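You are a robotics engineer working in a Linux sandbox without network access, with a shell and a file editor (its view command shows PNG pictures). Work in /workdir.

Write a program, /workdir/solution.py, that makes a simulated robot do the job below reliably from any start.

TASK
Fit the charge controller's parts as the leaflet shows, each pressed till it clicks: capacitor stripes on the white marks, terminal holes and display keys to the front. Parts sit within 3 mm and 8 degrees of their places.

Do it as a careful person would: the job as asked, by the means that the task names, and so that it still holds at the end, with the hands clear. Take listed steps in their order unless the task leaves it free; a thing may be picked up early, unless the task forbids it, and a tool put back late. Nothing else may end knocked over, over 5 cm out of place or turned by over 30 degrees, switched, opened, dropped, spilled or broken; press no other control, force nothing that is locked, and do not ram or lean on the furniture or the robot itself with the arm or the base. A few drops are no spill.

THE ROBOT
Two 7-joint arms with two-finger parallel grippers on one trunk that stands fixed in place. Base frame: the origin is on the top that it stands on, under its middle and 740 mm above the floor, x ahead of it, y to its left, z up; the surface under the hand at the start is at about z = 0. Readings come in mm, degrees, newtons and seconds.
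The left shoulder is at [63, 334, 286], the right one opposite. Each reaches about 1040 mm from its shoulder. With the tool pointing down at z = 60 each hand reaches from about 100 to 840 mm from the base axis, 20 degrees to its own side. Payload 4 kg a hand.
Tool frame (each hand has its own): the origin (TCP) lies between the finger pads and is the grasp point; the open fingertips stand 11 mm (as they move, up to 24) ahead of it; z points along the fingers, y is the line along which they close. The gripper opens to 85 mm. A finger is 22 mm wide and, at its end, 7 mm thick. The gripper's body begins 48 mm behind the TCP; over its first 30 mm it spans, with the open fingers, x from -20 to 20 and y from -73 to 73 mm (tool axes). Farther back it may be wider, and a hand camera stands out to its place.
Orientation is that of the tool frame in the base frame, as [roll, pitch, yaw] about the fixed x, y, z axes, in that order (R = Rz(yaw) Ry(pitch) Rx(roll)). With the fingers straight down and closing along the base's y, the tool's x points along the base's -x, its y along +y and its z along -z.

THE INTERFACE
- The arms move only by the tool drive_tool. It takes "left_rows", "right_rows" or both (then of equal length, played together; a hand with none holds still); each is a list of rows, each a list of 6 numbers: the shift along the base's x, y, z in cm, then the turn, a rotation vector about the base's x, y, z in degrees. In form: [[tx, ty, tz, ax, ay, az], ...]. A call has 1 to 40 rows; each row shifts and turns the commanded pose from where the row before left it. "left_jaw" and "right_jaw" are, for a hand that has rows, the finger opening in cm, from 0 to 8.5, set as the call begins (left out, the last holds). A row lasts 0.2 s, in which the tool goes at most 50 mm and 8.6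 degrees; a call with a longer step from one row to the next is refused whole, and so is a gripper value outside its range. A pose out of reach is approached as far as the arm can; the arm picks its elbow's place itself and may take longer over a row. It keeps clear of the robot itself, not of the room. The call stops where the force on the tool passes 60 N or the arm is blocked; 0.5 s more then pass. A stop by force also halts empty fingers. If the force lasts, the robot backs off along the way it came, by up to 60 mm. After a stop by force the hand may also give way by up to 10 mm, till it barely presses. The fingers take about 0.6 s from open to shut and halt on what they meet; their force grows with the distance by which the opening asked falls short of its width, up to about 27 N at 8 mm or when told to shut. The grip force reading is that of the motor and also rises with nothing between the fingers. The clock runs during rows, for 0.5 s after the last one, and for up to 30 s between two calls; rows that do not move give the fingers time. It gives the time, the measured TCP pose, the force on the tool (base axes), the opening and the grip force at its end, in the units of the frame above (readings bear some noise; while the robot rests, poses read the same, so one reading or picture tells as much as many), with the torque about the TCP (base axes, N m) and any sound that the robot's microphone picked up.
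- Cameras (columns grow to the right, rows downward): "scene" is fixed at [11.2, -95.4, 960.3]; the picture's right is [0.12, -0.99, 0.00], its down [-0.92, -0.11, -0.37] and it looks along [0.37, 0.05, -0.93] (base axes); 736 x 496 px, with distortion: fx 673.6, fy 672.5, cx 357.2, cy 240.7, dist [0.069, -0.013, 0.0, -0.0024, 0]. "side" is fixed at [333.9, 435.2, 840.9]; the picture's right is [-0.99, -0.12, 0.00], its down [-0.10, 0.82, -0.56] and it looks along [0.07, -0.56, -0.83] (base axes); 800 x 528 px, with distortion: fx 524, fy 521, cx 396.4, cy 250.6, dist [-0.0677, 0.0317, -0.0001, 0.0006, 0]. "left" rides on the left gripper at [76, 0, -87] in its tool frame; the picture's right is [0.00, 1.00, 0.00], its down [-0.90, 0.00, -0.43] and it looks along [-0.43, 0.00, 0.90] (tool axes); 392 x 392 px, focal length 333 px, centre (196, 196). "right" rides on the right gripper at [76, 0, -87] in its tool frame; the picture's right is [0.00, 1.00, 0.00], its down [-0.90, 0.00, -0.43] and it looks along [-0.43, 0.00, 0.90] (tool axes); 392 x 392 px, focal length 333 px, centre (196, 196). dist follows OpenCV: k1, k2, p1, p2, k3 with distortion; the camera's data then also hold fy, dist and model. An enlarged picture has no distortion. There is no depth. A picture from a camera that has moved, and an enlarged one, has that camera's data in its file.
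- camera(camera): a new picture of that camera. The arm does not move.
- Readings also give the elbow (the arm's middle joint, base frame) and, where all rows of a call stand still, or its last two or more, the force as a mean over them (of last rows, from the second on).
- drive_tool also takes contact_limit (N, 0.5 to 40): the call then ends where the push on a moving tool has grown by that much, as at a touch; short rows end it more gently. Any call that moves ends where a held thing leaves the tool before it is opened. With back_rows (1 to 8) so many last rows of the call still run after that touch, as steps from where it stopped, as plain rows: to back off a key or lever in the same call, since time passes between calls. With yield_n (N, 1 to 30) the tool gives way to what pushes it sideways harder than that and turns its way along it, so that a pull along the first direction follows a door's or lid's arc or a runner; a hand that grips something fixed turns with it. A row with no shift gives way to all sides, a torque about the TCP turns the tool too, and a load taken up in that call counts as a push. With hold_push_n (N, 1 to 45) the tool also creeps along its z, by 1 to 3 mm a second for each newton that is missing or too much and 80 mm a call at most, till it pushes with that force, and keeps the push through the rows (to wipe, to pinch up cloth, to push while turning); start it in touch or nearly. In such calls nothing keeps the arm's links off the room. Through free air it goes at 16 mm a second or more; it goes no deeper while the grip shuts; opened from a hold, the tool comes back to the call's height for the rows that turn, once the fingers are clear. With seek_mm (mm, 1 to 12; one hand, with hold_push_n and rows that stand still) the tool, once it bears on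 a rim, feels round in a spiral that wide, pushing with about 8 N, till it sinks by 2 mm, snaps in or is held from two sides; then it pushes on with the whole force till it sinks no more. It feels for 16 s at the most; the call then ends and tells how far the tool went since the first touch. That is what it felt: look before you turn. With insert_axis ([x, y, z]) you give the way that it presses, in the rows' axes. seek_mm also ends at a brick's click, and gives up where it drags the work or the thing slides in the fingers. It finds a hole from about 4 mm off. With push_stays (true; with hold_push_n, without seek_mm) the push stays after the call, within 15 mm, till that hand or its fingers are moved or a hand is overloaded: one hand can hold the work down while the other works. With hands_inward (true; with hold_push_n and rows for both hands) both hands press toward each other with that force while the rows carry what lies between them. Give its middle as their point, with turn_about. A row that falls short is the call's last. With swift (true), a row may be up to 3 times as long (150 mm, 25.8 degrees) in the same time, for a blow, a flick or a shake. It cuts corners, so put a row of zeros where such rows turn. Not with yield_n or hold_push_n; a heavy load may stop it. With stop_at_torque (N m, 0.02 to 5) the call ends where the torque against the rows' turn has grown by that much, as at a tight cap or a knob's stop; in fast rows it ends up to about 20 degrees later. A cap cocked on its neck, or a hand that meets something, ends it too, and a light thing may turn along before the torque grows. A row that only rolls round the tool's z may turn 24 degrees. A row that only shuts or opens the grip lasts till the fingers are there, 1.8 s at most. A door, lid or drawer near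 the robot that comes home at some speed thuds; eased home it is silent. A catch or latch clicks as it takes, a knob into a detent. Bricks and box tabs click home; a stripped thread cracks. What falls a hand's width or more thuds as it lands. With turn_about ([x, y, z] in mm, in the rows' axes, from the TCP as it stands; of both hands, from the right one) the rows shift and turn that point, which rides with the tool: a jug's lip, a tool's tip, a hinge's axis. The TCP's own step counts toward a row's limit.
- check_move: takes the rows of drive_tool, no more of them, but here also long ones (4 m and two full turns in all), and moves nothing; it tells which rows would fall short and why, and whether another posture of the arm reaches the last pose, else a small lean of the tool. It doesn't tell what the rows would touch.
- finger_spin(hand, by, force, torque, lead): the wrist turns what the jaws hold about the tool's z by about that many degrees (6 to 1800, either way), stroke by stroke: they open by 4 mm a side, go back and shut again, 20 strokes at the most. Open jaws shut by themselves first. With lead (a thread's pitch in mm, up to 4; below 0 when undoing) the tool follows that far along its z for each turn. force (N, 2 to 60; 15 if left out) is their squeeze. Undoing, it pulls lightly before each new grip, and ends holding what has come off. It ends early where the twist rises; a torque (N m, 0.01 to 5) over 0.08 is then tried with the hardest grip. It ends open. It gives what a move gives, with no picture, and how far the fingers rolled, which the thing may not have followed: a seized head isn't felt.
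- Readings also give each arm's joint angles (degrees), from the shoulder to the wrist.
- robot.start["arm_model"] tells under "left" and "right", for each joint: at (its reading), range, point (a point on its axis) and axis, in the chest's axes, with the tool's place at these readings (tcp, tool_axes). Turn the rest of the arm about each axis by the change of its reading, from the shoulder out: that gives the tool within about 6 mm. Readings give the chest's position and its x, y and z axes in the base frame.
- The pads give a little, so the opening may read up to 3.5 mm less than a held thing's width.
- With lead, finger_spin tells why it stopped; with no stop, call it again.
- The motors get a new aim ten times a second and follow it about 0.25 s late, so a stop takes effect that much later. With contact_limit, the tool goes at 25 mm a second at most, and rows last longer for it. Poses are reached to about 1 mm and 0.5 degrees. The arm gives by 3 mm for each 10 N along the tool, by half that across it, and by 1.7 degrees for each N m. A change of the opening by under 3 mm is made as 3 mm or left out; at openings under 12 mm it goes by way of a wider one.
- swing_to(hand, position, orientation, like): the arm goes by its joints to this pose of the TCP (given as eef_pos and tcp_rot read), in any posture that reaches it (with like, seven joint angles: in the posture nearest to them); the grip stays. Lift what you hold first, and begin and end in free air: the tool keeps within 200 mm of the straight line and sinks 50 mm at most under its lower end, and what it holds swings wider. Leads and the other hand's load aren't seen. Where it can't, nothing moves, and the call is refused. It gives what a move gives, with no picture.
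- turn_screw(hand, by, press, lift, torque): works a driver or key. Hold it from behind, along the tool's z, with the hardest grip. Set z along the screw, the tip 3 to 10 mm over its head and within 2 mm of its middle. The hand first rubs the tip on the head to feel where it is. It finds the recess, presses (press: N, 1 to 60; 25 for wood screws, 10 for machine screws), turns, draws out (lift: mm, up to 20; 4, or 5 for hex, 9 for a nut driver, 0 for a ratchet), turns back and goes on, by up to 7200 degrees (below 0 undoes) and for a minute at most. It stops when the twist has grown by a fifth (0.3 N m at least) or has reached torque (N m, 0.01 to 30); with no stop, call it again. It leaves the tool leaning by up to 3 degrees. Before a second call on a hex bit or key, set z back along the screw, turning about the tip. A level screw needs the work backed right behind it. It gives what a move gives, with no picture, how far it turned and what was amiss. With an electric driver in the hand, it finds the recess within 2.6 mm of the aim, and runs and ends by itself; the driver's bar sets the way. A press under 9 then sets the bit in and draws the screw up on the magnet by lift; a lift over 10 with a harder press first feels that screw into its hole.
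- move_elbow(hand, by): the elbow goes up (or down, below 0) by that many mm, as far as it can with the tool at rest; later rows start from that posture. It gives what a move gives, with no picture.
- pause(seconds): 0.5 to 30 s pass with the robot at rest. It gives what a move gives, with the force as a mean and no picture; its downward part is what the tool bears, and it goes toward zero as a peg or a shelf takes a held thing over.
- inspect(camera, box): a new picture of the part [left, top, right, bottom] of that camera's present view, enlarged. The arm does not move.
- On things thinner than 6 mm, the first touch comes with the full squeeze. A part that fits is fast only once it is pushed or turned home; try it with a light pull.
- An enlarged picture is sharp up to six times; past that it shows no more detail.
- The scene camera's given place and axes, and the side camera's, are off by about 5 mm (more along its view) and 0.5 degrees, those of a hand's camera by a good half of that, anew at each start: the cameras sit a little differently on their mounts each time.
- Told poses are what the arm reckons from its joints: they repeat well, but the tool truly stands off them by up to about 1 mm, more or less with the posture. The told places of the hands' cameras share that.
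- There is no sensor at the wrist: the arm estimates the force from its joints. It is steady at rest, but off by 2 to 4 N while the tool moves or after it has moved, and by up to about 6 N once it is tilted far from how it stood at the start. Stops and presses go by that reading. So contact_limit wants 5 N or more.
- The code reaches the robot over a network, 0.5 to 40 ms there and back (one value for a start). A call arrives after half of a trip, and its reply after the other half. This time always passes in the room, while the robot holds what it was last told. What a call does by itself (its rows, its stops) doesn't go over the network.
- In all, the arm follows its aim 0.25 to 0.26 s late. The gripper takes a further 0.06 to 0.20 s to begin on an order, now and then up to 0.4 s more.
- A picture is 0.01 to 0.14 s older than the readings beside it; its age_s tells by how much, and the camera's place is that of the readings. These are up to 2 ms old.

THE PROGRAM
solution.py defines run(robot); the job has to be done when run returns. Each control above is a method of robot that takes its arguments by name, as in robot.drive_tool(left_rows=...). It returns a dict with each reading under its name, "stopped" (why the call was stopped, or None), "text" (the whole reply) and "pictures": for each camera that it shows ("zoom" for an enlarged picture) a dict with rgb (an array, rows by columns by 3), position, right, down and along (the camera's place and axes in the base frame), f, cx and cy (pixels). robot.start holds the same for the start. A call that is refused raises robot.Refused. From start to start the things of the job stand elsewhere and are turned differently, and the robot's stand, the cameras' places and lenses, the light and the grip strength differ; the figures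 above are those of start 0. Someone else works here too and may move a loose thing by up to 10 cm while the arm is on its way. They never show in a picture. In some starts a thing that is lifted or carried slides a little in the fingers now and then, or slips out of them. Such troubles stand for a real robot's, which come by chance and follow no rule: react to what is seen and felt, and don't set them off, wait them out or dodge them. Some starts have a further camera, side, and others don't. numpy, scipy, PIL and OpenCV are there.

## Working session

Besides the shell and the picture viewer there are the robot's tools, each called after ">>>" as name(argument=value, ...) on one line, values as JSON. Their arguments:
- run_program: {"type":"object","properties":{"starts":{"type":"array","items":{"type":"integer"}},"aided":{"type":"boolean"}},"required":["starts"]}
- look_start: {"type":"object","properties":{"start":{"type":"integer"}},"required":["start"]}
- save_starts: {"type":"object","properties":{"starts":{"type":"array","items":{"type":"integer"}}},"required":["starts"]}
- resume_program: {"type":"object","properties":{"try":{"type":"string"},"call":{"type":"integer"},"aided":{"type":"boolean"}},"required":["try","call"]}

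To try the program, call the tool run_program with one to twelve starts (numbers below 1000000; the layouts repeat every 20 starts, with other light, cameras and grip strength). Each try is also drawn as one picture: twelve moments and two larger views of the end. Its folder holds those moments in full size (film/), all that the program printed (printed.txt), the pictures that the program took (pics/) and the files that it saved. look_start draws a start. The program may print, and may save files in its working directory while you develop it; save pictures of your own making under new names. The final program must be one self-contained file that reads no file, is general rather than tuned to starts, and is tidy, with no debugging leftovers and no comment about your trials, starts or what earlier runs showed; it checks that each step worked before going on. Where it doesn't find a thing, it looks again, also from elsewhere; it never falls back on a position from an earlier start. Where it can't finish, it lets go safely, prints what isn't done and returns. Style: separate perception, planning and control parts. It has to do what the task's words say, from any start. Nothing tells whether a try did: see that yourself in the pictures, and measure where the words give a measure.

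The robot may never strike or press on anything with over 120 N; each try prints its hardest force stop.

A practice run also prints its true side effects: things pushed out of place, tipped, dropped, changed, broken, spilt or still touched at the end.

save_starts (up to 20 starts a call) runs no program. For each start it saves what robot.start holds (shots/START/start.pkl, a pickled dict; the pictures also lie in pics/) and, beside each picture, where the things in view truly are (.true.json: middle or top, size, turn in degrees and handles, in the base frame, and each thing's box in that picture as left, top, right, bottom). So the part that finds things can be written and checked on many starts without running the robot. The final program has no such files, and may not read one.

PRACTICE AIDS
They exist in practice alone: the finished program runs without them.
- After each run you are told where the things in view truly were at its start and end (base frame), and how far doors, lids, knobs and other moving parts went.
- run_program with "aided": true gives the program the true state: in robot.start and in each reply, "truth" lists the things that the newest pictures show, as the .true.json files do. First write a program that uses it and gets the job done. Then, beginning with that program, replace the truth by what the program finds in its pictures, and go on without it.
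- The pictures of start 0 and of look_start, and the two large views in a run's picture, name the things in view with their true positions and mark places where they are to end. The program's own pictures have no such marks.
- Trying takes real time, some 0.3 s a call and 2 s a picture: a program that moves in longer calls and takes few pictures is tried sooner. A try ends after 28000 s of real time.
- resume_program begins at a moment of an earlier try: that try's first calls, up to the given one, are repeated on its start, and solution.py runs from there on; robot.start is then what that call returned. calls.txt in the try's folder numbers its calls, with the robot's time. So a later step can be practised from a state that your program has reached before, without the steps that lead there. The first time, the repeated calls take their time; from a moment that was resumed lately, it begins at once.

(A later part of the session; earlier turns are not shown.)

```bash
cd /workdir && cat src/33_calib.py src/33_ground.py src/34_bench.py
```

```text
def calibrate(views, board):
    """Finds how a hand's camera truly sits on its mount, from pictures of the board in several postures.

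    Gives the camera's correction, the board's pose and the least support of any picture.
    """
    fits = []
    for view in views:
        _, guess = search(view, [(BOARD, np.eye(4))], board[:3, 3], 20.0, heading(board) + np.arange(-3, 3.1, 1.5), 1.5)
        fits.append(fit_pose([view], BOARD, guess, (8, 8, 8, 1, 1, 2), reaches=(3.0, 2.0, 1.0, 0.5)))
    start = shift(*fits[0].pose[:2, 3], BOARD_HEIGHT) @ turn(z=heading(fits[0].pose))

    def misfit(values):
        correction, pose = nudge(values[:6]), start @ nudge(values[6:])
        rows = [values / (3, 3, 5, 0.3, 0.3, 0.3, 20, 20, 0.7, 0.05, 0.05, 5)]
        for view, fit in zip(views, fits):
            seen = view.told @ correction @ inverse(view.pose) @ fit.pose
            rows.append(offset(pose, seen) / (0.25, 0.25, 0.25, 0.12, 0.12, 0.05))
        return np.concatenate(rows)

    values = least_squares(misfit, np.zeros(12), loss="soft_l1", f_scale=2.0).x
    return nudge(values[:6]), start @ nudge(values[6:]), min(fit.support for fit in fits)



def disc(radius):
    return cv2.getStructuringElement(cv2.MORPH_ELLIPSE, (2 * int(radius) + 1,) * 2)


def is_table(colours):
    """Which colours have the hue of the table, in light or in shade."""
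    red, green, blue = np.moveaxis(colours + 3, -1, 0)
    return (red < 0.3 * (green + blue)) & (np.abs(np.log(blue / green)) < 0.3) & (green > 15)


MAP_CORNER, MAP_SIZE = np.array([-100, -800]), np.array([1000, 1600])


class Ground:
    """Where the pictures have shown bare table. Anything else that isn't part of the job is in the way."""

    CELL, LOW, TALL = 5, 55.0, 500.0

    def __init__(self):
        x, y = np.meshgrid(*(np.arange(0, size, self.CELL) + self.CELL / 2 for size in MAP_SIZE))
        self.grid = np.stack([x + MAP_CORNER[0], y + MAP_CORNER[1], np.zeros_like(x)], axis=-1)
        self.bare = np.zeros(x.shape, bool)

    def note(self, view):
        pixels = view.project(self.grid)
        self.bare |= view.inside(pixels) & is_table(view.sample(pixels))

    def heights(self, known):
        """For each cell, how high a strange thing may stand there: narrow ones are taken as low."""
        free = cv2.morphologyEx(self.bare.astype(np.uint8), cv2.MORPH_OPEN, disc(1))
        for shape, pose in known:
            corners = (carry(pose, shape.corners) - self.grid[0, 0])[:, :2] / self.CELL
            hull = cv2.convexHull(np.round(corners).astype(np.int32))
            cv2.fillConvexPoly(free, hull, 1)
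            cv2.polylines(free, [hull], True, 1, 5)
        low, tall = (cv2.morphologyEx(1 - free, cv2.MORPH_OPEN, disc(radius)) for radius in (2, 8))
        return np.maximum(low * self.LOW, tall * self.TALL).astype(np.float32)

@dataclass(eq=False)
class Fixture:
    """The board or a tray, with the arm on whose side it stands."""
    name: str
    shape: Shape
    side: str
    pose: np.ndarray


@dataclass(eq=False)
class Site:
    """A seat on the board or a slot in a tray."""
    fixture: Fixture
    place: np.ndarray

    @property
    def pose(self):
        return self.fixture.pose @ self.place


@dataclass(eq=False)
class Part:
    """A part and the slot that it came in. It stands in a site, or else is loose at a pose, or is missing."""
    kind: Kind
    slot: Site
    site: Site = None
    loose: np.ndarray = None
    fitted: bool = False

    @property
    def pose(self):
        return self.site.pose if self.site else self.loose

    def put(self, pose):
        self.site, self.loose = None, pose


class Bench:
    """What is known of the board, the trays and the parts."""

    def __init__(self):
        self.board = Fixture("board", BOARD, "left", None)
        self.trays = [Fixture(f"{side} tray", TRAY, side, None) for side in ("left", "right")]
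        slots = [(kind, Site(tray, shift(x, y) @ turn(z=angle)))
                 for tray, packing in zip(self.trays, PACKING) for kind, x, y, angle in packing]
        self.parts = [Part(kind, slot, slot) for kind, slot in slots]
        self.ground = Ground()

    def contents(self, fixture):
        """A fixture and the parts that stand in it, in its own frame."""
        return [(fixture.shape, np.eye(4))] + [(part.kind.shape, part.site.place) for part in self.parts
                                               if part.site and part.site.fixture is fixture]

    def things(self, *but):
        """Each shape on the bench with its pose, leaving out some."""
        return ([(each.shape, each.pose) for each in (self.board, *self.trays) if each not in but] +
                [(part.kind.shape, part.pose) for part in self.parts if part not in but and part.pose is not None])


def find_fixture(view, contents, middle, radius, headings):
    """A fixture's pose in a hand's picture, from its own edges and those of the parts in it."""
    _, guess = locate(view, contents, middle, radius, headings)
    whole = Shape([replace(solid, pose=pose @ solid.pose) for shape, pose in contents for solid in shape.solids], 2.0)
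    guess = best_trial([view], whole, guess, trials(guess, span(4, 1), span(4, 1), 0, 0, 0, span(2, 1)), [], 0.7)
    return fit_pose([view], whole, guess, (3, 3, 0.1, 0.05, 0.05, 2), reaches=(2.0, 1.0, 0.7))


def likelier(plain, bold, margin=0.08):
    """Of two fits the first, unless the second is clearly better."""
    return bold if bold.support > plain.support + margin else plain


def find_near(views, kind, guess, others, reach):
    """A part that lies as `guess` has it, though it may have been shifted by `reach` and turned a little."""
    swivel = 0.5 if kind.round and abs(guess[2, 2]) > 0.98 else 3.0
    spread = (3, 3, 0.3 * len(views) ** 2, 0.01, 0.01, swivel)
    near = trials(guess, span(reach, 0.8), span(reach, 0.8), 0, 0, 0, span(swivel, 3))
    starts = guess, best_trial(views[-1:], kind.shape, guess, near, others)
    return likelier(*(fit_pose(views, kind.shape, start, spread, others) for start in starts), margin=0.0)


def find_held(view, kind, held, others):
    """An upright part between the fingers, which was at `held` in the tool's frame and may have slid down."""
    expected = view.tool @ held
    sunk = trials(expected, 0, 0, np.arange(-9, 4, 0.3), 0, 0, 0)
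    start = best_trial([view], kind.shape, expected, sunk, others, blur=0.3)
    still = fit_pose([view], kind.shape, expected, (0.03, 0.03, 0.3, 0.05, 0.05, 0.05), others, (0.7, 0.5))
    slid = fit_pose([view], kind.shape, start, (0.03, 0.03, 1.0, 0.05, 0.05, 0.05), others, (0.7, 0.5))
    return likelier(still, slid)


def find_proud(view, kind, seat, others):
    """A part that stands in its seat, though perhaps not home."""
    start = best_trial([view], kind.shape, seat, trials(seat, 0, 0, np.arange(-1, kind.lead + 1, 0.4), 0, 0, 0), others)
    return fit_pose([view], kind.shape, start, (0.5, 0.5, 1, 1, 1, 1), others, (1.5, 1.0, 0.5))
```

```bash
cd /workdir && cat src/40_plan.py src/41_kin.py src/42_grasp.py
```

```text
# ==========================================================================
# Planning
# ==========================================================================

def tool_pose(position, angle, pitch=0.0):
    """Fingers down, the tool's x (the camera's side) towards `angle`; at a pitch of 25 the camera looks straight down."""
    return shift(*position) @ turn(z=angle) @ turn(x=180) @ turn(y=pitch)


def looking_at(point, distance, angle, pitch=0.0):
    """The tool's pose at which its camera has `point` in the middle of the picture."""
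    camera = tool_pose((0, 0, 0), angle, pitch) @ CAMERA_MOUNT
    return tool_pose(np.asarray(point) - carry(camera, (0, 0, distance)), angle, pitch)


def path(start, end, step):
    """Poses along the straight way from one to the other."""
    way = offset(start, end)
    count = int(np.ceil(max(length(way[:3]) / step, length(way[3:]) / 8.0, 1)))
    return [start @ nudge(way * part / count) for part in range(1, count + 1)]


def raised(pose, height):
    """The pose, lifted to that height if it is lower."""
    return shift(z=max(height - pose[2, 3], 0.0)) @ pose


REST = {"left": tool_pose((300, 320, 220), 270), "right": tool_pose((300, -350, 220), 270)}
RAISED = {"left": tool_pose((412, 329, 660), 360, 40), "right": tool_pose((412, -329, 660), 360, 40)}
CALIBRATION_LOOKS = ((260, 270, 25), (210, 270, -5), (240, 360, 10), (210, 450, 0), (260, 450, 25))
TRAVEL_HEIGHT = 125.0
PITCHES = range(-30, 71, 5)

# Where on the bench each fixture is sought, at which headings, and the steps from there to further viewpoints.
REGIONS = {"board": ((330, -50, BOARD_HEIGHT), np.arange(-150, -29, 7.5)),
           "left tray": ((330, 190, TRAY_HEIGHT), np.arange(-180, 1, 7.5)),
           "right tray": ((330, -290, TRAY_HEIGHT), np.arange(-180, 1, 7.5))}
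SEARCH_STEPS = ((0, 0, 0), (100, 0, 0), (-100, 0, 0), (0, 90, 0), (0, -90, 0))

# Where a part that meets its seat's rim is tried next: across and along the line on which the fingers close.
FEELERS = ((0, 0), (0, 0), (0.8, 0), (-0.8, 0), (0, 0.6), (0, -0.6), (1.6, 0), (-1.6, 0))


def overview(point, arm):
    """A pose from which an arm's camera looks down on the point and a good way round it."""
    poses = [looking_at(point, 340, angle, pitch) for pitch in (20, 5) for angle in (270, 450, 315, 405, 360)]
    return min(poses, key=lambda pose: arm.posture(pose)[0] + 0.3 * lean(pose))


def squeezed(kind, held):
    """A part's pose in the tool's frame once the pads have centred it and laid it flat."""
    middle, line = kind.middle(held), held[1, :3]
    if kind.round and abs(line[2]) < 0.72:
        face = unit(line * (1, 1, 0))
    else:
        face = np.sign(line) * (np.abs(line) == np.abs(line).max())
    swing = np.cross(held[:3, :3] @ unit(face), (0, 1, 0))
    return shift(*middle * (1, 0, 1)) @ turn(*unit(swing) * np.degrees(np.arcsin(length(swing)))) @ shift(*-middle) @ held

def bends(matrix):
    """The two sets of turns about z, y and z that make up a rotation."""
    bend = np.degrees(np.arccos(np.clip(matrix[2, 2], -1, 1)))
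    first = np.degrees(np.arctan2(matrix[1, 2], matrix[0, 2]))
    last = heading(inverse(turn(z=first) @ turn(y=bend)) @ matrix)
    return np.array([first, bend, last]), wrapped(np.array([first + 180, -bend, last + 180]))


class Kinematics:
    """An arm's joints: where they put the tool, and which posture suits a pose of the tool."""

    MARGINS = np.array([30, 15, 30, 2.5, 30, 10, 20])
    SIDEWAYS = 100.0

    def __init__(self, model, chest):
        self.angles, self.ranges = np.array(model["at"]), np.array(model["range"])
        self.points, self.axes = np.array(model["point"]) + chest, np.array(model["axis"])
        self.tool = shift(*np.array(model["tcp"]) + chest)
        self.tool[:3, :3] = np.array(model["tool_axes"]).T
        links = self.links(np.zeros(7))
        joints = [carry(links[i], self.points[i]) for i in (1, 3, 5)] + [self.pose(np.zeros(7))[:3, 3]]
        self.shoulder, (self.upper, self.fore, self.hand) = joints[0], length(np.diff(joints, axis=0))
        self.senses = np.array([np.sign((link[:3, :3] @ axis).sum()) for link, axis in zip(links, self.axes)])

    def links(self, angles):
        links = [np.eye(4)]
        for point, axis, change in zip(self.points, self.axes, angles - self.angles):
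            links.append(links[-1] @ shift(*point) @ turn(*axis * change) @ shift(*-point))
        return links

    def pose(self, angles):
        return self.links(angles)[7] @ self.tool

    def outboard(self, points):
        """How far the points stand out beside the room that the robot takes itself."""
        return max(np.abs(np.asarray(points)[..., 1]).max() - abs(self.shoulder[1]) - self.SIDEWAYS, 0.0)

    def solve(self, tool, swivel):
        """The strain and the joint angles for a tool pose, the elbow turned by `swivel` from its highest place."""
        wrist = carry(tool, (0, 0, -self.hand))
        reach, way = length(wrist - self.shoulder), unit(wrist - self.shoulder)
        along = (reach ** 2 + self.upper ** 2 - self.fore ** 2) / (2 * reach)
        if reach > self.upper + self.fore - 8 or along >= self.upper:
            return np.inf, None
        hinge = turn(*way * swivel)[:3, :3] @ unit(np.cross(UP, way))
        upper = (way * along + np.cross(way, hinge) * np.sqrt(self.upper ** 2 - along ** 2)) / self.upper
        elbow = self.shoulder + upper * self.upper
        frame = np.eye(4)
        frame[:3, :3] = np.c_[np.cross(hinge, upper), hinge, upper]
        fold = np.degrees(np.arccos(np.clip(upper @ unit(wrist - elbow), -1, 1)))
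        first = min(bends(frame), key=lambda a: abs(a[0]) + abs(a[2]))
        last = min(bends(inverse(frame @ turn(y=fold)) @ tool @ turn(z=180)), key=lambda a: abs(a[0]))
        angles = np.r_[first, fold, last] * self.senses
        if (np.abs(angles - self.ranges.mean(axis=1)) > np.ptp(self.ranges, axis=1) / 2 - self.MARGINS).any():
            return np.inf, None
        camera = carry(tool, CAMERA_MOUNT[:3, 3] * 0.5)
        strain = (swivel / 25) ** 2 + ((angles[[2, 4, 6]] / (90, 90, 120)) ** 2).sum()
        return strain + (self.outboard([elbow, wrist, camera]) / 10) ** 2, angles

    def posture(self, *tools):
        """The least strain with which the arm takes all these poses, and its joint angles for the first."""
        best = np.inf, None
        for swivel in sorted(span(45, 15), key=abs):
            if (swivel / 25) ** 2 < best[0]:
                strains, angles = zip(*(self.solve(tool, swivel) for tool in tools))
                if max(strains) < best[0]:
                    best = max(strains), angles[0]
        return best

    def dip(self, start, end):
        """How far the tool sinks under its lower end while the joints go from one posture to the other."""
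        heights = [self.pose(start + (end - start) * share)[2, 3] for share in np.linspace(0, 1, 9)]
        return min(heights[0], heights[-1]) - min(heights)


class Relief:
    """How high the things on the bench stand, with a margin round each. One part may be left out."""

    def __init__(self, bench, but=None):
        cells = np.zeros(MAP_SIZE[::-1], np.float32)
        hulls = [carry(pose, hull) for shape, pose in bench.things(but) for hull in shape.hulls]
        for hull in sorted(hulls, key=lambda points: points[:, 2].max()):
            outline = cv2.convexHull(np.round((hull[:, :2] - MAP_CORNER) * 16).astype(np.int32))
            cv2.fillConvexPoly(cells, outline, max(float(hull[:, 2].max()), 0.0), shift=4)
        strange = cv2.resize(bench.ground.heights(bench.things()), tuple(MAP_SIZE), interpolation=cv2.INTER_NEAREST)
        self.cells = np.maximum(cv2.dilate(cells, disc(1)), strange)

    def heights(self, points):
        x, y = np.clip(np.round(points[..., :2] - MAP_CORNER).astype(int), 0, MAP_SIZE - 1).T
        return self.cells[y, x].T

    def clearance(self, points):
        return float((points[:, 2] - self.heights(points)).min())

    def admits(self, tool, width, opening):
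        """Whether the hand touches nothing at that pose, while its fingers go between these two openings."""
        return self.clearance(carry(tool, hand_points(round(width), round(opening)))) > 0.3

    def clearings(self, middle, count=5):
        """Places on the table, round a point, with the most room about them."""
        room = cv2.distanceTransform((self.cells <= 0).astype(np.uint8), cv2.DIST_L2, 5)
        places = lattice((-200, 100), (-300, 300), (0, 0), 20)[::2] + middle * (1, 1, 0)
        x, y = np.clip(np.round(places[:, :2] - MAP_CORNER).astype(int), 0, MAP_SIZE - 1).T
        chosen = []
        for index in np.argsort(0.05 * length(places - middle) - np.minimum(room[y, x], 75)):
            if room[y[index], x[index]] > 35 and all(length(places[index] - other) > 95 for other in chosen):
                chosen.append(places[index])
        return chosen[:count]


def lattice(xs, ys, zs, spacing):
    axes = [np.linspace(low, high, int((high - low) / spacing) + 2) for low, high in (xs, ys, zs)]
    return np.array(np.meshgrid(*axes)).reshape(3, -1).T


@lru_cache(maxsize=None)
def hand_points(width, opening):
    """Points that fill the hand, in the tool's frame, while its fingers go between these two openings."""
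    tip, inner, outer = fingertip(width), width / 2, opening / 2
    finger = np.concatenate([lattice((-11, 11), (inner, outer + 7), (tip - 37, tip), 3),
                             lattice((-8, 8), (outer + 7, outer + 14), (tip - 37, tip - 9), 4),
                             lattice((-20, 20), (inner, outer + 36), (-60, tip - 40), 8)])
    return np.concatenate([finger, finger * (1, -1, 1), lattice((-40, 40), (-48, 48), (-140, -78), 16),
                           lattice((-20, 20), (-48, 48), (-78, -48), 12), lattice((40, 105), (-24, 24), (-125, -75), 10),
                           lattice((-46, 46), (-46, 46), (-350, -140), 23)])


def viewpoints(point, relief, arm, count):
    """Poses from which an arm's camera sees a point: from above first, then aslant from different sides."""
    options = []
    for angle, pitch in product(range(0, 360, 45), (25, 10, -10, 55)):
        tool = looking_at(point, 180, angle, pitch)
        sight = (tool @ CAMERA_MOUNT)[:3, 2]
        tool = shift(*sight * min((TRAVEL_HEIGHT - tool[2, 3]) / sight[2], 0.0)) @ tool
        strain, angles = arm.posture(tool)
        if strain < 30 and relief.admits(tool, 85, 85):
            options.append((tool, sight, strain, angles))
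    chosen = []

    def merit(option):
        _, sight, strain, angles = option
        if not chosen:
            return -2 * length(sight + UP) - 0.03 * strain
        apart = min(length(sight - other[1]) for other in chosen)
        return apart - 0.01 * strain - 0.0005 * np.abs(angles - chosen[-1][3]).max()

    while options and len(chosen) < count:
        chosen.append(options.pop(int(np.argmax([merit(option) for option in options]))))
    return [option[0] for option in chosen]


@dataclass
class Grasp:
    """A way to hold a part.

    tool: its pose in the part's frame as the fingers close. held: the part's
    pose in the tool's frame once they have. width: of the part between the
    pads. extent: of all of it along that line. true: the squeeze hardly turns
    it. firm: it also bears a press.
    """
    tool: np.ndarray
    held: np.ndarray
    width: float
    extent: float
    true: bool
    firm: bool
    cost: float


def closing_lines(kind, pose):
    """The directions in a part's frame, level enough as it lies, along which fingers can grip it; with their costs."""
    if not kind.round:
        lines = [(np.eye(3)[0], 0.0)] if kind is DISPLAY else [(np.eye(3)[0], 6.0), (np.eye(3)[1], 0.0)]
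    elif abs(pose[2, 2]) > 0.98:
        lines = [(turn(z=angle)[:3, 1], abs(angle) / 45) for angle in range(-75, 91, 15)]
    else:
        lines = [(unit(np.cross(pose[2, :3], UP)), 0.0)]
    return [(line, cost) for line, cost in lines + [(UP, 30.0)] if abs(pose[2, :3] @ line) < 0.72]


def flanks(kind, held):
    """What the pads meet of a part at that pose in the tool's frame.

    Gives the places (x, z) on a 1 mm grid, and for each pad how far the part
    stands out there and whether it is flat to the pad.
    """
    corners = carry(held, kind.shape.corners)
    x, z = np.meshgrid(*(np.arange(corners[:, axis].min() + 0.4, corners[:, axis].max(), 1.0) for axis in (0, 2)))
    places, scene, sides = np.c_[x.ravel(), z.ravel()], Scene([(kind.shape, held)]), []
    for side in (1, -1):
        eyes = np.insert(places, 1, 100 * side, axis=1)
        distance, _, normals = scene.cast(eyes, np.tile((0.0, -side, 0.0), (len(eyes), 1)))
        sides.append((100 - distance, normals[:, 1] * side > 0.96))
    hit = np.isfinite(sides[0][0])
    return places[hit], np.array([out[hit] for out, _ in sides]), np.array([flat[hit] for _, flat in sides])


def grasps(kind, pose):
    """The ways to take a part as it lies, the best first. What stands round it is not considered."""
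    middle, upright = kind.middle(pose), lean(pose) < 4
    lowest = pose[2, 3] + kind.tips if upright else carry(pose, kind.shape.corners)[:, 2].min() + 1.2
    alongs, heights = np.reshape(np.meshgrid(span(18, 1.5), lowest - middle[2] + np.array([0, 2, 4, 7, 10, 14])), (2, -1))
    found = []
    for (line, price), sense in product(closing_lines(kind, pose), (1, -1)):
        way = pose[:3, :3] @ line * sense
        frame = tool_pose(middle, np.degrees(np.arctan2(way[0], -way[1])))
        lying = inverse(frame) @ pose
        level = squeezed(kind, lying)
        places, outs, flats = flanks(kind, level)
        extent = 2 * np.abs(carry(lying, kind.shape.corners)[:, 1]).max()
        for pitch in PITCHES:
            axes = turn(y=pitch)[:3, :3][::2, ::2]
            ends = np.c_[alongs, -heights - 11 * abs(axes[0, 1])]
            across, ahead = np.moveaxis((places - ends[:, None]) @ axes, -1, 0)
            under = (np.abs(across) < 11.5) & (ahead < 0.5)
            outermost = np.where(under[:, None], outs, -99.0).max(axis=2)
            touch = flats & (outs > outermost[..., None] - 0.6) & ((np.abs(across) < 10.5) & (ahead < -0.5))[:, None]
            areas = touch.sum(axis=2)
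            for index in np.flatnonzero((areas.min(axis=1) >= 8) & (np.abs(np.diff(outermost)[:, 0]) < 1.5)):
                area, width = areas[index].min(), outermost[index].sum()
                centres = touch[index] @ places / areas[index, :, None]
                if length(centres[0] - centres[1]) < 3:
                    tool = shift(ends[index, 0], 0, ends[index, 1]) @ turn(y=pitch) @ shift(z=-fingertip(width))
                    margin = np.abs(across[index] @ touch[index, 0] / areas[index, 0])
                    cost = (price + (pitch / 12) ** 2 + 150 / area + heights[index] - heights[0] +
                            (centres[0, 0] / 2) ** 2 + (margin / 4) ** 2 + (alongs[index] / 10) ** 2 + (way[2] * 10) ** 2)
                    true = abs(way[2]) < 0.15
                    found.append(Grasp(inverse(lying) @ tool, inverse(tool) @ level, width, extent,
                                       true, true and area >= 20, cost))
    return sorted(found, key=lambda grasp: grasp.cost)


def attitudes(kind, pose):
    """How a part can lie on the table: squarely as it lies now, then tipped onto a side, the steadiest first."""
    axis = np.abs(pose[2, :3]).argmax()
    down = unit(pose[2, :3] * (1, 1, 0)) if kind.round and axis < 2 else np.eye(3)[axis] * np.sign(pose[2, axis])
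    swing = np.cross(pose[:3, :3] @ down, UP)
    flat = turn(*unit(swing) * np.degrees(np.arcsin(length(swing)))) @ pose
    lines = [line for line, _ in closing_lines(kind, flat)][::3 if kind.round else 1] if axis == 2 else []

    def wobble(attitude):
        corners, middle = carry(attitude, kind.shape.corners), carry(attitude, kind.shape.corners.mean(axis=0))
        feet = corners[corners[:, 2] < corners[:, 2].min() + 1.5]
        return length((feet.mean(axis=0) - middle)[:2]) + (middle[2] - feet[:, 2].min()) / 2

    return [flat, *sorted((flat @ turn(*line * angle) for line in lines for angle in (90, -90)), key=wobble)]


@dataclass
class Plan:
    """An arm, its grasp, how far it opens for it, and the pose to which it brings the part."""
    side: str
    grasp: Grasp
    opening: float
    goal: np.ndarray
    cost: float


def is_foreign(arm, place):
    """Whether a place lies well on the other arm's side."""
    return (place[1] + 60) * np.sign(arm.shoulder[1]) < -110


def before(tool):
    """The pose from which the hand looks at what it is going to take."""
    return raised(tool @ shift(z=-75), TRAVEL_HEIGHT)


def is_steep(tool):
    """Whether the fingers point down enough, and close nearly level, for work on the bench."""
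    pitch = np.degrees(np.arctan2(tool[2, 0], -tool[2, 2]))
    return abs(tool[2, 1]) < 0.2 and PITCHES[0] - 3 < pitch < PITCHES[-1] + 3


class Planner:
    """Finds the moves for one part, among the other things as they stand."""

    def __init__(self, bench, part, arms):
        self.bench, self.part, self.kind, self.arms = bench, part, part.kind, arms
        self.relief, self.strains = Relief(bench, part), {}

    def strain(self, side, tool):
        """How hard it is for an arm to come to that pose from above; remembered for poses that are alike."""
        key = side, *np.round(tool[:3, :3], 1).flat, *np.round(tool[:3, 3] / 25)
        if key not in self.strains:
            arm = self.arms[side]
            strain = arm.posture(before(tool), raised(tool, TRAVEL_HEIGHT), tool)[0]
            self.strains[key] = strain + 25 * is_foreign(arm, tool[:3, 3]) if strain < 60 else np.inf
        return self.strains[key]

    def deliveries(self, grasp, goals):
        """The arms and goals to which a grasp can bring the part, with their costs."""
        for goal in goals:
            tool = goal @ inverse(grasp.held)
            if is_steep(tool) and self.relief.admits(tool, grasp.width, grasp.width + 5):
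                for side in self.arms:
                    yield side, goal, self.strain(side, tool) + ((180 - lean(tool)) / 20) ** 2

    def move(self, pose, ways, goals):
        """The easiest plan that takes the part at a pose in one of these ways to one of the goals, or None."""
        best = None
        for grasp in ways:
            if best and grasp.cost > best.cost - 2:
                break
            tool = pose @ grasp.tool
            gap = next((gap for gap in (12, 5) if self.relief.admits(tool, grasp.width, grasp.extent + gap)), None)
            for side, goal, cost in self.deliveries(grasp, goals if gap else ()):
                cost += grasp.cost + 12 / gap + self.strain(side, tool)
                if cost < (best.cost if best else np.inf):
                    best = Plan(side, grasp, grasp.extent + gap, goal, cost)
        return best

    def stops(self, attitude):
        """Poses in which the part can be laid down on open table, turned about the vertical from that one."""
        level = shift(*-self.kind.middle(attitude)) @ attitude
        level = shift(z=-carry(level, self.kind.shape.corners)[:, 2].min()) @ level
        return [shift(*place) @ turn(z=angle) @ level
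                for place in self.relief.clearings(self.bench.board.pose[:3, 3]) for angle in range(0, 360, 30)]

    def lay_aside(self, ways, homes):
        """A plan that lays the part on open table, if possible so that the next move can take it to one of `homes`."""
        pose = self.part.pose
        flat, *tipped = attitudes(self.kind, pose)
        for attitude in (flat, *tipped):
            stops = self.stops(attitude)
            onward = (way for way in grasps(self.kind, stops[0] if stops else attitude)
                      if any(cost < np.inf for _, _, cost in self.deliveries(way, homes)))
            onward = list(islice(onward, 40))[::4]
            plan = self.move(pose, ways, [stop for stop in stops if self.move(stop, onward, homes)])
            if plan:
                return plan
        return self.move(pose, ways, [stop for stop in self.stops(flat) if length(stop[:3, 3] - pose[:3, 3]) > 50])

    def next_move(self, seat):
        """The next move on the part's way to its seat, or None; and the fixture in which it ends, or None.

        A part that lies badly goes by way of its slot, or is first laid down elsewhere.
        """
        pose, slot = self.part.pose, self.part.slot
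        seats, slots = self.kind.turns(seat.pose), [slot.pose, slot.pose @ turn(z=180)]
        ways = grasps(self.kind, pose)
        plan = self.move(pose, [way for way in ways if way.firm], seats)
        if plan or self.part.site:
            return plan, seat.fixture
        plan = self.move(pose, [way for way in ways if way.true], slots)
        return (plan, slot.fixture) if plan else (self.lay_aside(ways, seats + slots), None)

    def press(self):
        """The side and the tool's pose for pressing on the part's top with shut fingers, or None."""
        top = carry(self.part.pose, (0, 0, self.kind.size[2] + fingertip(0)))
        tools = [tool_pose(top, heading(self.part.pose) + angle) for angle in range(0, 360, 45)]
        options = [(side, tool) for side in self.arms for tool in tools
                   if self.relief.admits(shift(z=-2) @ tool, 0, 0) and self.strain(side, tool) < np.inf]
        return min(options, key=lambda option: self.strain(*option), default=None)
```

```bash
cd /workdir && cat src/50_arm.py src/60_job.py
```

```text
# ==========================================================================
# Control
# ==========================================================================

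class Setback(Exception):
    """A step didn't work."""


class Mislaid(Setback):
    """A part isn't where it was thought to be."""


class Dropped(Setback):
    """A part has left the fingers."""


class Arm:
    """One arm with its gripper and its camera.

    The tool's told position is steadily a little off the one that its
    camera's place implies. All poses here are those of the camera.
    """

    def __init__(self, robot, side):
        self.robot, self.side, self.reply = robot, side, robot.start
        self.lens = robot.start["pictures"][side]
        self.kinematics = Kinematics(robot.start["arm_model"][side], np.array(robot.start["chest position"]))
        self.correction, self.clicked, self.load = np.eye(4), False, None
        self.pose = self.aim = View(self.lens).tool
        self.bias = self.pose[:3, 3] - self.reading("eef_pos")

    def reading(self, name):
        return np.array(self.reply[f"{self.side}_{name}"], float)

    @property
    def opening(self):
        return float(self.reading("opening"))

    def fingers(self):
        return gripper_shape(self.opening), self.pose

    def take(self, reply):
        """Notes what a move reports. Tells whether it ran to its end."""
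        self.reply = reply
        self.pose = shift(*self.reading("eef_pos") + self.bias)
        self.pose[:3, :3] = Rotation.from_euler("xyz", self.reading("tcp_rot"), degrees=True).as_matrix()
        self.clicked |= any(sound in str(reply.get("heard")) for sound in ("snap", "click"))
        if self.load and self.opening < 2.5:
            self.load, self.aim = None, self.pose
            raise Dropped("it slipped out of the fingers")
        return not reply["stopped"]

    def drive(self, rows, jaw=None, **options):
        options[f"{self.side}_rows"] = [[float(value) for value in row] for row in rows]
        if jaw is not None:
            options[f"{self.side}_jaw"] = float(np.clip(jaw, 0, 85)) / 10
        return self.take(self.robot.drive_tool(**options))

    def move(self, *targets, jaw=None, step=40.0, rest=2, **options):
        """Goes straight through the targets. Tells whether it got to the last one."""
        poses = [self.aim]
        for target in targets:
            poses += path(poses[-1], target, step)
        rows = [np.r_[(b[:3, 3] - a[:3, 3]) / 10, rotation_vector(b @ inverse(a))] for a, b in zip(poses, poses[1:])]
        rows += [np.zeros(6)] * rest
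        ended = all(self.drive(rows[first:first + 40], jaw, **options) for first in range(0, len(rows), 40))
        return self.arrive(targets[-1], ended)

    def arrive(self, target, ended):
        miss = offset(self.pose, target)
        there = ended and length(miss[:3]) < 3.0 and length(miss[3:]) < 1.5
        self.aim = target if there else self.pose
        return there

    def swing(self, target, angles):
        """Goes by the joints to a pose, in the posture nearest to these angles. Tells whether the arm would."""
        turns = Rotation.from_matrix(target[:3, :3]).as_euler("xyz", degrees=True)
        try:
            reply = self.robot.swing_to(hand=self.side, position=(target[:3, 3] - self.bias).tolist(),
                                        orientation=turns.tolist(), like=angles.tolist())
        except self.robot.Refused:
            note("REFUSED", self.reading("joint angles"), angles)
            return False
        self.arrive(target, self.take(reply))
        if reply["stopped"]:
            raise Setback("the arm was stopped on its way")
        return True

    def travel(self, target, *later):
        """Goes up, and across to over the target, in a posture that also suits the poses that come later."""
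        above = raised(target, TRAVEL_HEIGHT)
        _, goal = self.kinematics.posture(above, *later)
        if goal is None:
            raise Setback("out of reach")
        if self.aim[2, 3] < TRAVEL_HEIGHT - 3 and not self.move(raised(self.aim, TRAVEL_HEIGHT), rest=1):
            raise Setback("the arm was stopped on its way up")
        for _ in range(6):
            now = self.reading("joint angles")
            if self.kinematics.dip(now, goal) < 15 and self.swing(above, goal):
                return
            stages = (now + share * (goal - now) for share in (0.5, 0.25))
            if not any(self.swing(raised(self.kinematics.pose(stage), TRAVEL_HEIGHT + 15), stage) for stage in stages):
                self.move(shift(*unit(above[:3, 3] + 100 * UP - self.aim[:3, 3]) * 60) @ self.aim)
        raise Setback("no way there")

    def push(self, force):
        """Presses straight down with that force."""
        self.drive([np.zeros(6)] * 4, hold_push_n=force, insert_axis=[0, 0, -1])
        self.aim = self.pose

    def set_jaw(self, opening):
        self.drive([np.zeros(6)] * 3, opening)

    def release(self):
        """Lets go of the load and draws back."""
        self.load = None
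        self.set_jaw(self.opening + 5)
        self.move(shift(z=25) @ self.aim, step=10, rest=0)

    def look(self, point=None, radius=None):
        """A picture of the hand's camera; with a point, enlarged to the ball of that radius round it."""
        if point is None:
            reply = self.robot.camera(camera=self.side)
        else:
            size, focal = self.lens["rgb"].shape[0], self.lens["f"]
            local = carry(inverse(self.pose @ CAMERA_MOUNT @ self.correction), point)
            half = int(np.clip(radius * focal / local[2], size / 12 + 1, size / 2))
            middle = np.clip(local[:2] / local[2] * focal + (self.lens["cx"], self.lens["cy"]), half, size - half)
            left, top = (int(value) - half for value in middle)
            reply = self.robot.inspect(camera=self.side, box=[left, top, left + 2 * half, top + 2 * half])
        picture, = reply["pictures"].values()
        view = View(picture, self.correction)
        self.bias += 0.25 * (view.tool[:3, 3] - self.reading("eef_pos") - self.bias)
        self.pose = view.tool
        return view


class Job:
    """The steps of the work, each checked before the next."""

    def __init__(self, robot):
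        self.robot, self.bench = robot, Bench()
        self.arms = {side: Arm(robot, side) for side in REST}
        self.reach = {side: arm.kinematics for side, arm in self.arms.items()}

    def use(self, side, place=(0, 0, 0)):
        """The arm of that side, once the other is out of its way to that place."""
        arm = self.arms[side]
        other, = (each for each in self.arms.values() if each is not arm)
        aside = (RAISED if is_foreign(arm.kinematics, place) else REST)[other.side]
        if length(offset(other.pose, aside)[:3]) > 10:
            other.travel(aside)
        return arm

    def survey(self):
        """Finds the board and the trays, and how the hands' cameras sit."""
        bench, board = self.bench, self.bench.board
        view = View(self.robot.start["pictures"]["scene"])
        bench.ground.note(view)
        for fixture in (board, *bench.trays):
            middle, headings = REGIONS[fixture.name]
            _, fixture.pose = locate(view, bench.contents(fixture), middle, 200, headings)
        self.sight(self.use(board.side), board)
        for tray in bench.trays:
            arm, views = self.use(tray.side), []
            for look in CALIBRATION_LOOKS:
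                arm.travel(looking_at(board.pose[:3, 3], *look))
                views.append(arm.look(board.pose[:3, 3], 125))
                bench.ground.note(views[-1])
            arm.correction, board.pose, support = calibrate(views, board.pose)
            note("cal", arm.side, offset(np.eye(4), arm.correction), board.pose[:3, 3], heading(board.pose), support)
            self.sight(arm, tray)

    def sight(self, arm, fixture):
        """Looks for a fixture where it was last seen, and failing that from other places."""
        region, headings = REGIONS[fixture.name]
        middles = [np.r_[fixture.pose[:2, 3], region[2]], *(np.add(region, step) for step in SEARCH_STEPS)]
        for middle in middles:
            for _ in range(2):
                arm.travel(overview(middle, arm.kinematics))
                view = arm.look()
                self.bench.ground.note(view)
                fit = find_fixture(view, self.bench.contents(fixture), middle, 130, headings)
                note("fixture", fixture.name, offset(fixture.pose, fit.pose), fit.support)
                centred = length((fit.pose[:3, 3] - middle)[:2]) < 35
                if centred and fit.support > 0.33:
                    fixture.pose = fit.pose
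                    return
                if centred or fit.support < 0.25:
                    break
                middle = np.r_[fit.pose[:2, 3], region[2]]
        raise Setback(f"the {fixture.name} is not to be seen")

    def around(self, arm, *but):
        return self.bench.things(*but) + [arm.fingers()]

    def pick(self, arm, part, plan):
        """Takes a part up. Gives its pose in the tool's frame."""
        kind, grasp, expected = part.kind, plan.grasp, part.pose
        tool = expected @ grasp.tool
        arm.travel(before(tool), tool)
        arm.move(before(tool), jaw=plan.opening)
        views = [arm.look(kind.middle(expected), 35)]
        fit = find_near(views, kind, expected, self.around(arm, part), 6)
        note("above", offset(expected, fit.pose), fit.support)
        if fit.support < 0.55 or length(offset(expected, fit.pose)[:3]) > 5:
            raise Mislaid("it is not in its place")
        tool = fit.pose @ grasp.tool
        if not (arm.move(shift(z=35) @ tool, contact_limit=15) and arm.move(tool, step=5, contact_limit=8)):
            raise Mislaid("the fingers met something")
        views.append(arm.look(kind.middle(fit.pose), 28))
        near = find_near(views[1:], kind, fit.pose, self.around(arm, part), 1.6)
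        pose = find_near(views, kind, fit.pose, self.around(arm, part), 0).pose
        note("at", offset(fit.pose, pose), near.support)
        if near.support < 0.5:
            raise Mislaid("it is not between the fingers")
        arm.set_jaw(0)
        if abs(arm.opening - grasp.width) > 3:
            arm.set_jaw(plan.opening)
            raise Mislaid("the fingers did not get hold of it")
        part.put(None)
        arm.load = part
        arm.move(shift(z=kind.lead + 4) @ arm.aim, step=4, rest=0)
        return squeezed(kind, inverse(views[-1].tool) @ pose)

    def sight_load(self, arm, held):
        """Where the part now sits between the fingers."""
        part = arm.load
        note("CUR", held)
        view = arm.look(part.kind.middle(arm.pose @ held), 30)
        fit = find_held(view, part.kind, held, self.around(arm))
        note("hand", offset(view.tool @ held, fit.pose), fit.support)
        return inverse(view.tool) @ fit.pose

    def sight_board(self, arm):
        """Refines the board's pose from just over it. Tells whether it is still there."""
        board = self.bench.board
        views, others = [arm.look()], self.around(arm, board)
        start = best_trial(views, BOARD, board.pose, trials(board.pose, span(3, 0.6), span(3, 0.6), 0, 0, 0, 0), others)
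        fit = fit_pose(views, BOARD, start, (1, 1, 1, 0.03, 0.03, 0.1), others, (1.5, 0.7, 0.5))
        note("board", offset(board.pose, fit.pose), fit.support)
        if fit.support > 0.45:
            board.pose = fit.pose
        return fit.support > 0.45

    def insert(self, arm, held, seat):
        """Feels the held part into its seat and presses it, as far as the grip bears it, till it clicks."""
        part, kind = arm.load, arm.load.kind
        entered = min(kind.lead - 1.2, 4.5)

        def height():
            return (arm.pose @ held)[2, 3] - seat.pose[2, 3]

        arm.travel(seat.pose @ inverse(held), seat.pose @ inverse(held))
        arm.clicked = False
        for attempt, miss in enumerate(FEELERS):
            arm.move(shift(z=kind.lead + 10) @ seat.pose @ inverse(held), step=5 if attempt else 40)
            if not self.sight_board(arm):
                self.sight(arm, seat.fixture)
                arm.travel(seat.pose @ inverse(held), seat.pose @ inverse(held))
                continue
            held = self.sight_load(arm, held)
            tool = seat.pose @ inverse(held)
            tool = shift(*unit(tool[:3, 0] * (1, 1, 0)) * miss[0] + tool[:3, 1] * miss[1]) @ tool
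            arm.move(shift(z=kind.lead + 2.5) @ tool, step=5)
            arm.move(shift(z=-3) @ tool, step=2, rest=0, contact_limit=6)
            note("touch", offset(seat.pose, arm.pose @ held))
            for force in (10, 15, 15 + 2 * attempt)[:3 if kind.stiff else 1]:
                if height() > entered and not arm.clicked:
                    arm.push(force)
                    note("rim", height())
            if height() <= entered or arm.clicked:
                break
        else:
            raise Setback("it does not go into its seat")
        for force in (15, 19, 23, 26):
            if not arm.clicked and height() > -1.5:
                arm.push(force)
                note("push", force, height(), arm.clicked)
        part.site, part.fitted = seat, arm.clicked
        arm.release()

    def press(self, part):
        """Presses on the top of a part that stands in its seat, till it clicks."""
        kind, seat = part.kind, part.site
        plan = Planner(self.bench, part, self.reach).press()
        if plan is None:
            raise Setback("there is no room to press on it")
        arm, tool = self.use(plan[0]), plan[1]
        arm.travel(before(tool), tool)
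        arm.move(before(tool), jaw=0)
        fit = find_proud(arm.look(kind.middle(seat.pose), 35), kind, seat.pose, self.around(arm, part))
        note("seated", offset(seat.pose, fit.pose), fit.support)
        if fit.support < 0.5:
            raise Mislaid("it does not stand in its seat")
        arm.clicked = False
        arm.move(shift(z=kind.lead + 4) @ tool)
        arm.move(shift(z=-3) @ tool, step=2, rest=0, contact_limit=6)
        for force in (15, 22, 29, 36):
            if not arm.clicked:
                arm.push(force)
                note("push", force, arm.pose[2, 3] - tool[2, 3], arm.clicked)
        part.fitted = arm.clicked
        arm.move(shift(z=25) @ arm.aim, step=10)

    def advance(self, part, seat):
        """Takes the next step towards fitting a part."""
        if part.site and part.site.fixture is seat.fixture:
            return self.press(part)
        plan, _ = Planner(self.bench, part, self.reach).next_move(seat)
        if plan is None:
            raise Setback("there is no way to take it")
        arm = self.use(plan.side, part.pose[:3, 3])
        held = self.pick(arm, part, plan)
        self.insert(arm, held, Site(seat.fixture, inverse(seat.fixture.pose) @ plan.goal))

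    def fit(self, part, seat):
        for _ in range(5):
            try:
                self.advance(part, seat)
            except Dropped as trouble:
                note("TROUBLE", trouble)
                return study_drop(self, part)
            except Setback as trouble:
                note("TROUBLE", trouble)
                if part.site is None:
                    return study_drop(self, part)
                self.robot.camera(camera="scene")
                fixture = part.site.fixture
                self.sight(self.use(fixture.side), fixture)
            if part.fitted:
                return

    def fit_all(self):
        waiting = list(self.bench.parts)
        for kind, place in LEAFLET:
            part = next(part for part in waiting if part.kind is kind)
            waiting.remove(part)
            note("=====", kind.name)
            self.fit(part, Site(self.bench.board, shift(*place)))


def run(robot):
    job = Job(robot)
    job.survey()
    job.fit_all()
    for arm in job.arms.values():
        arm.travel(REST[arm.side])
```

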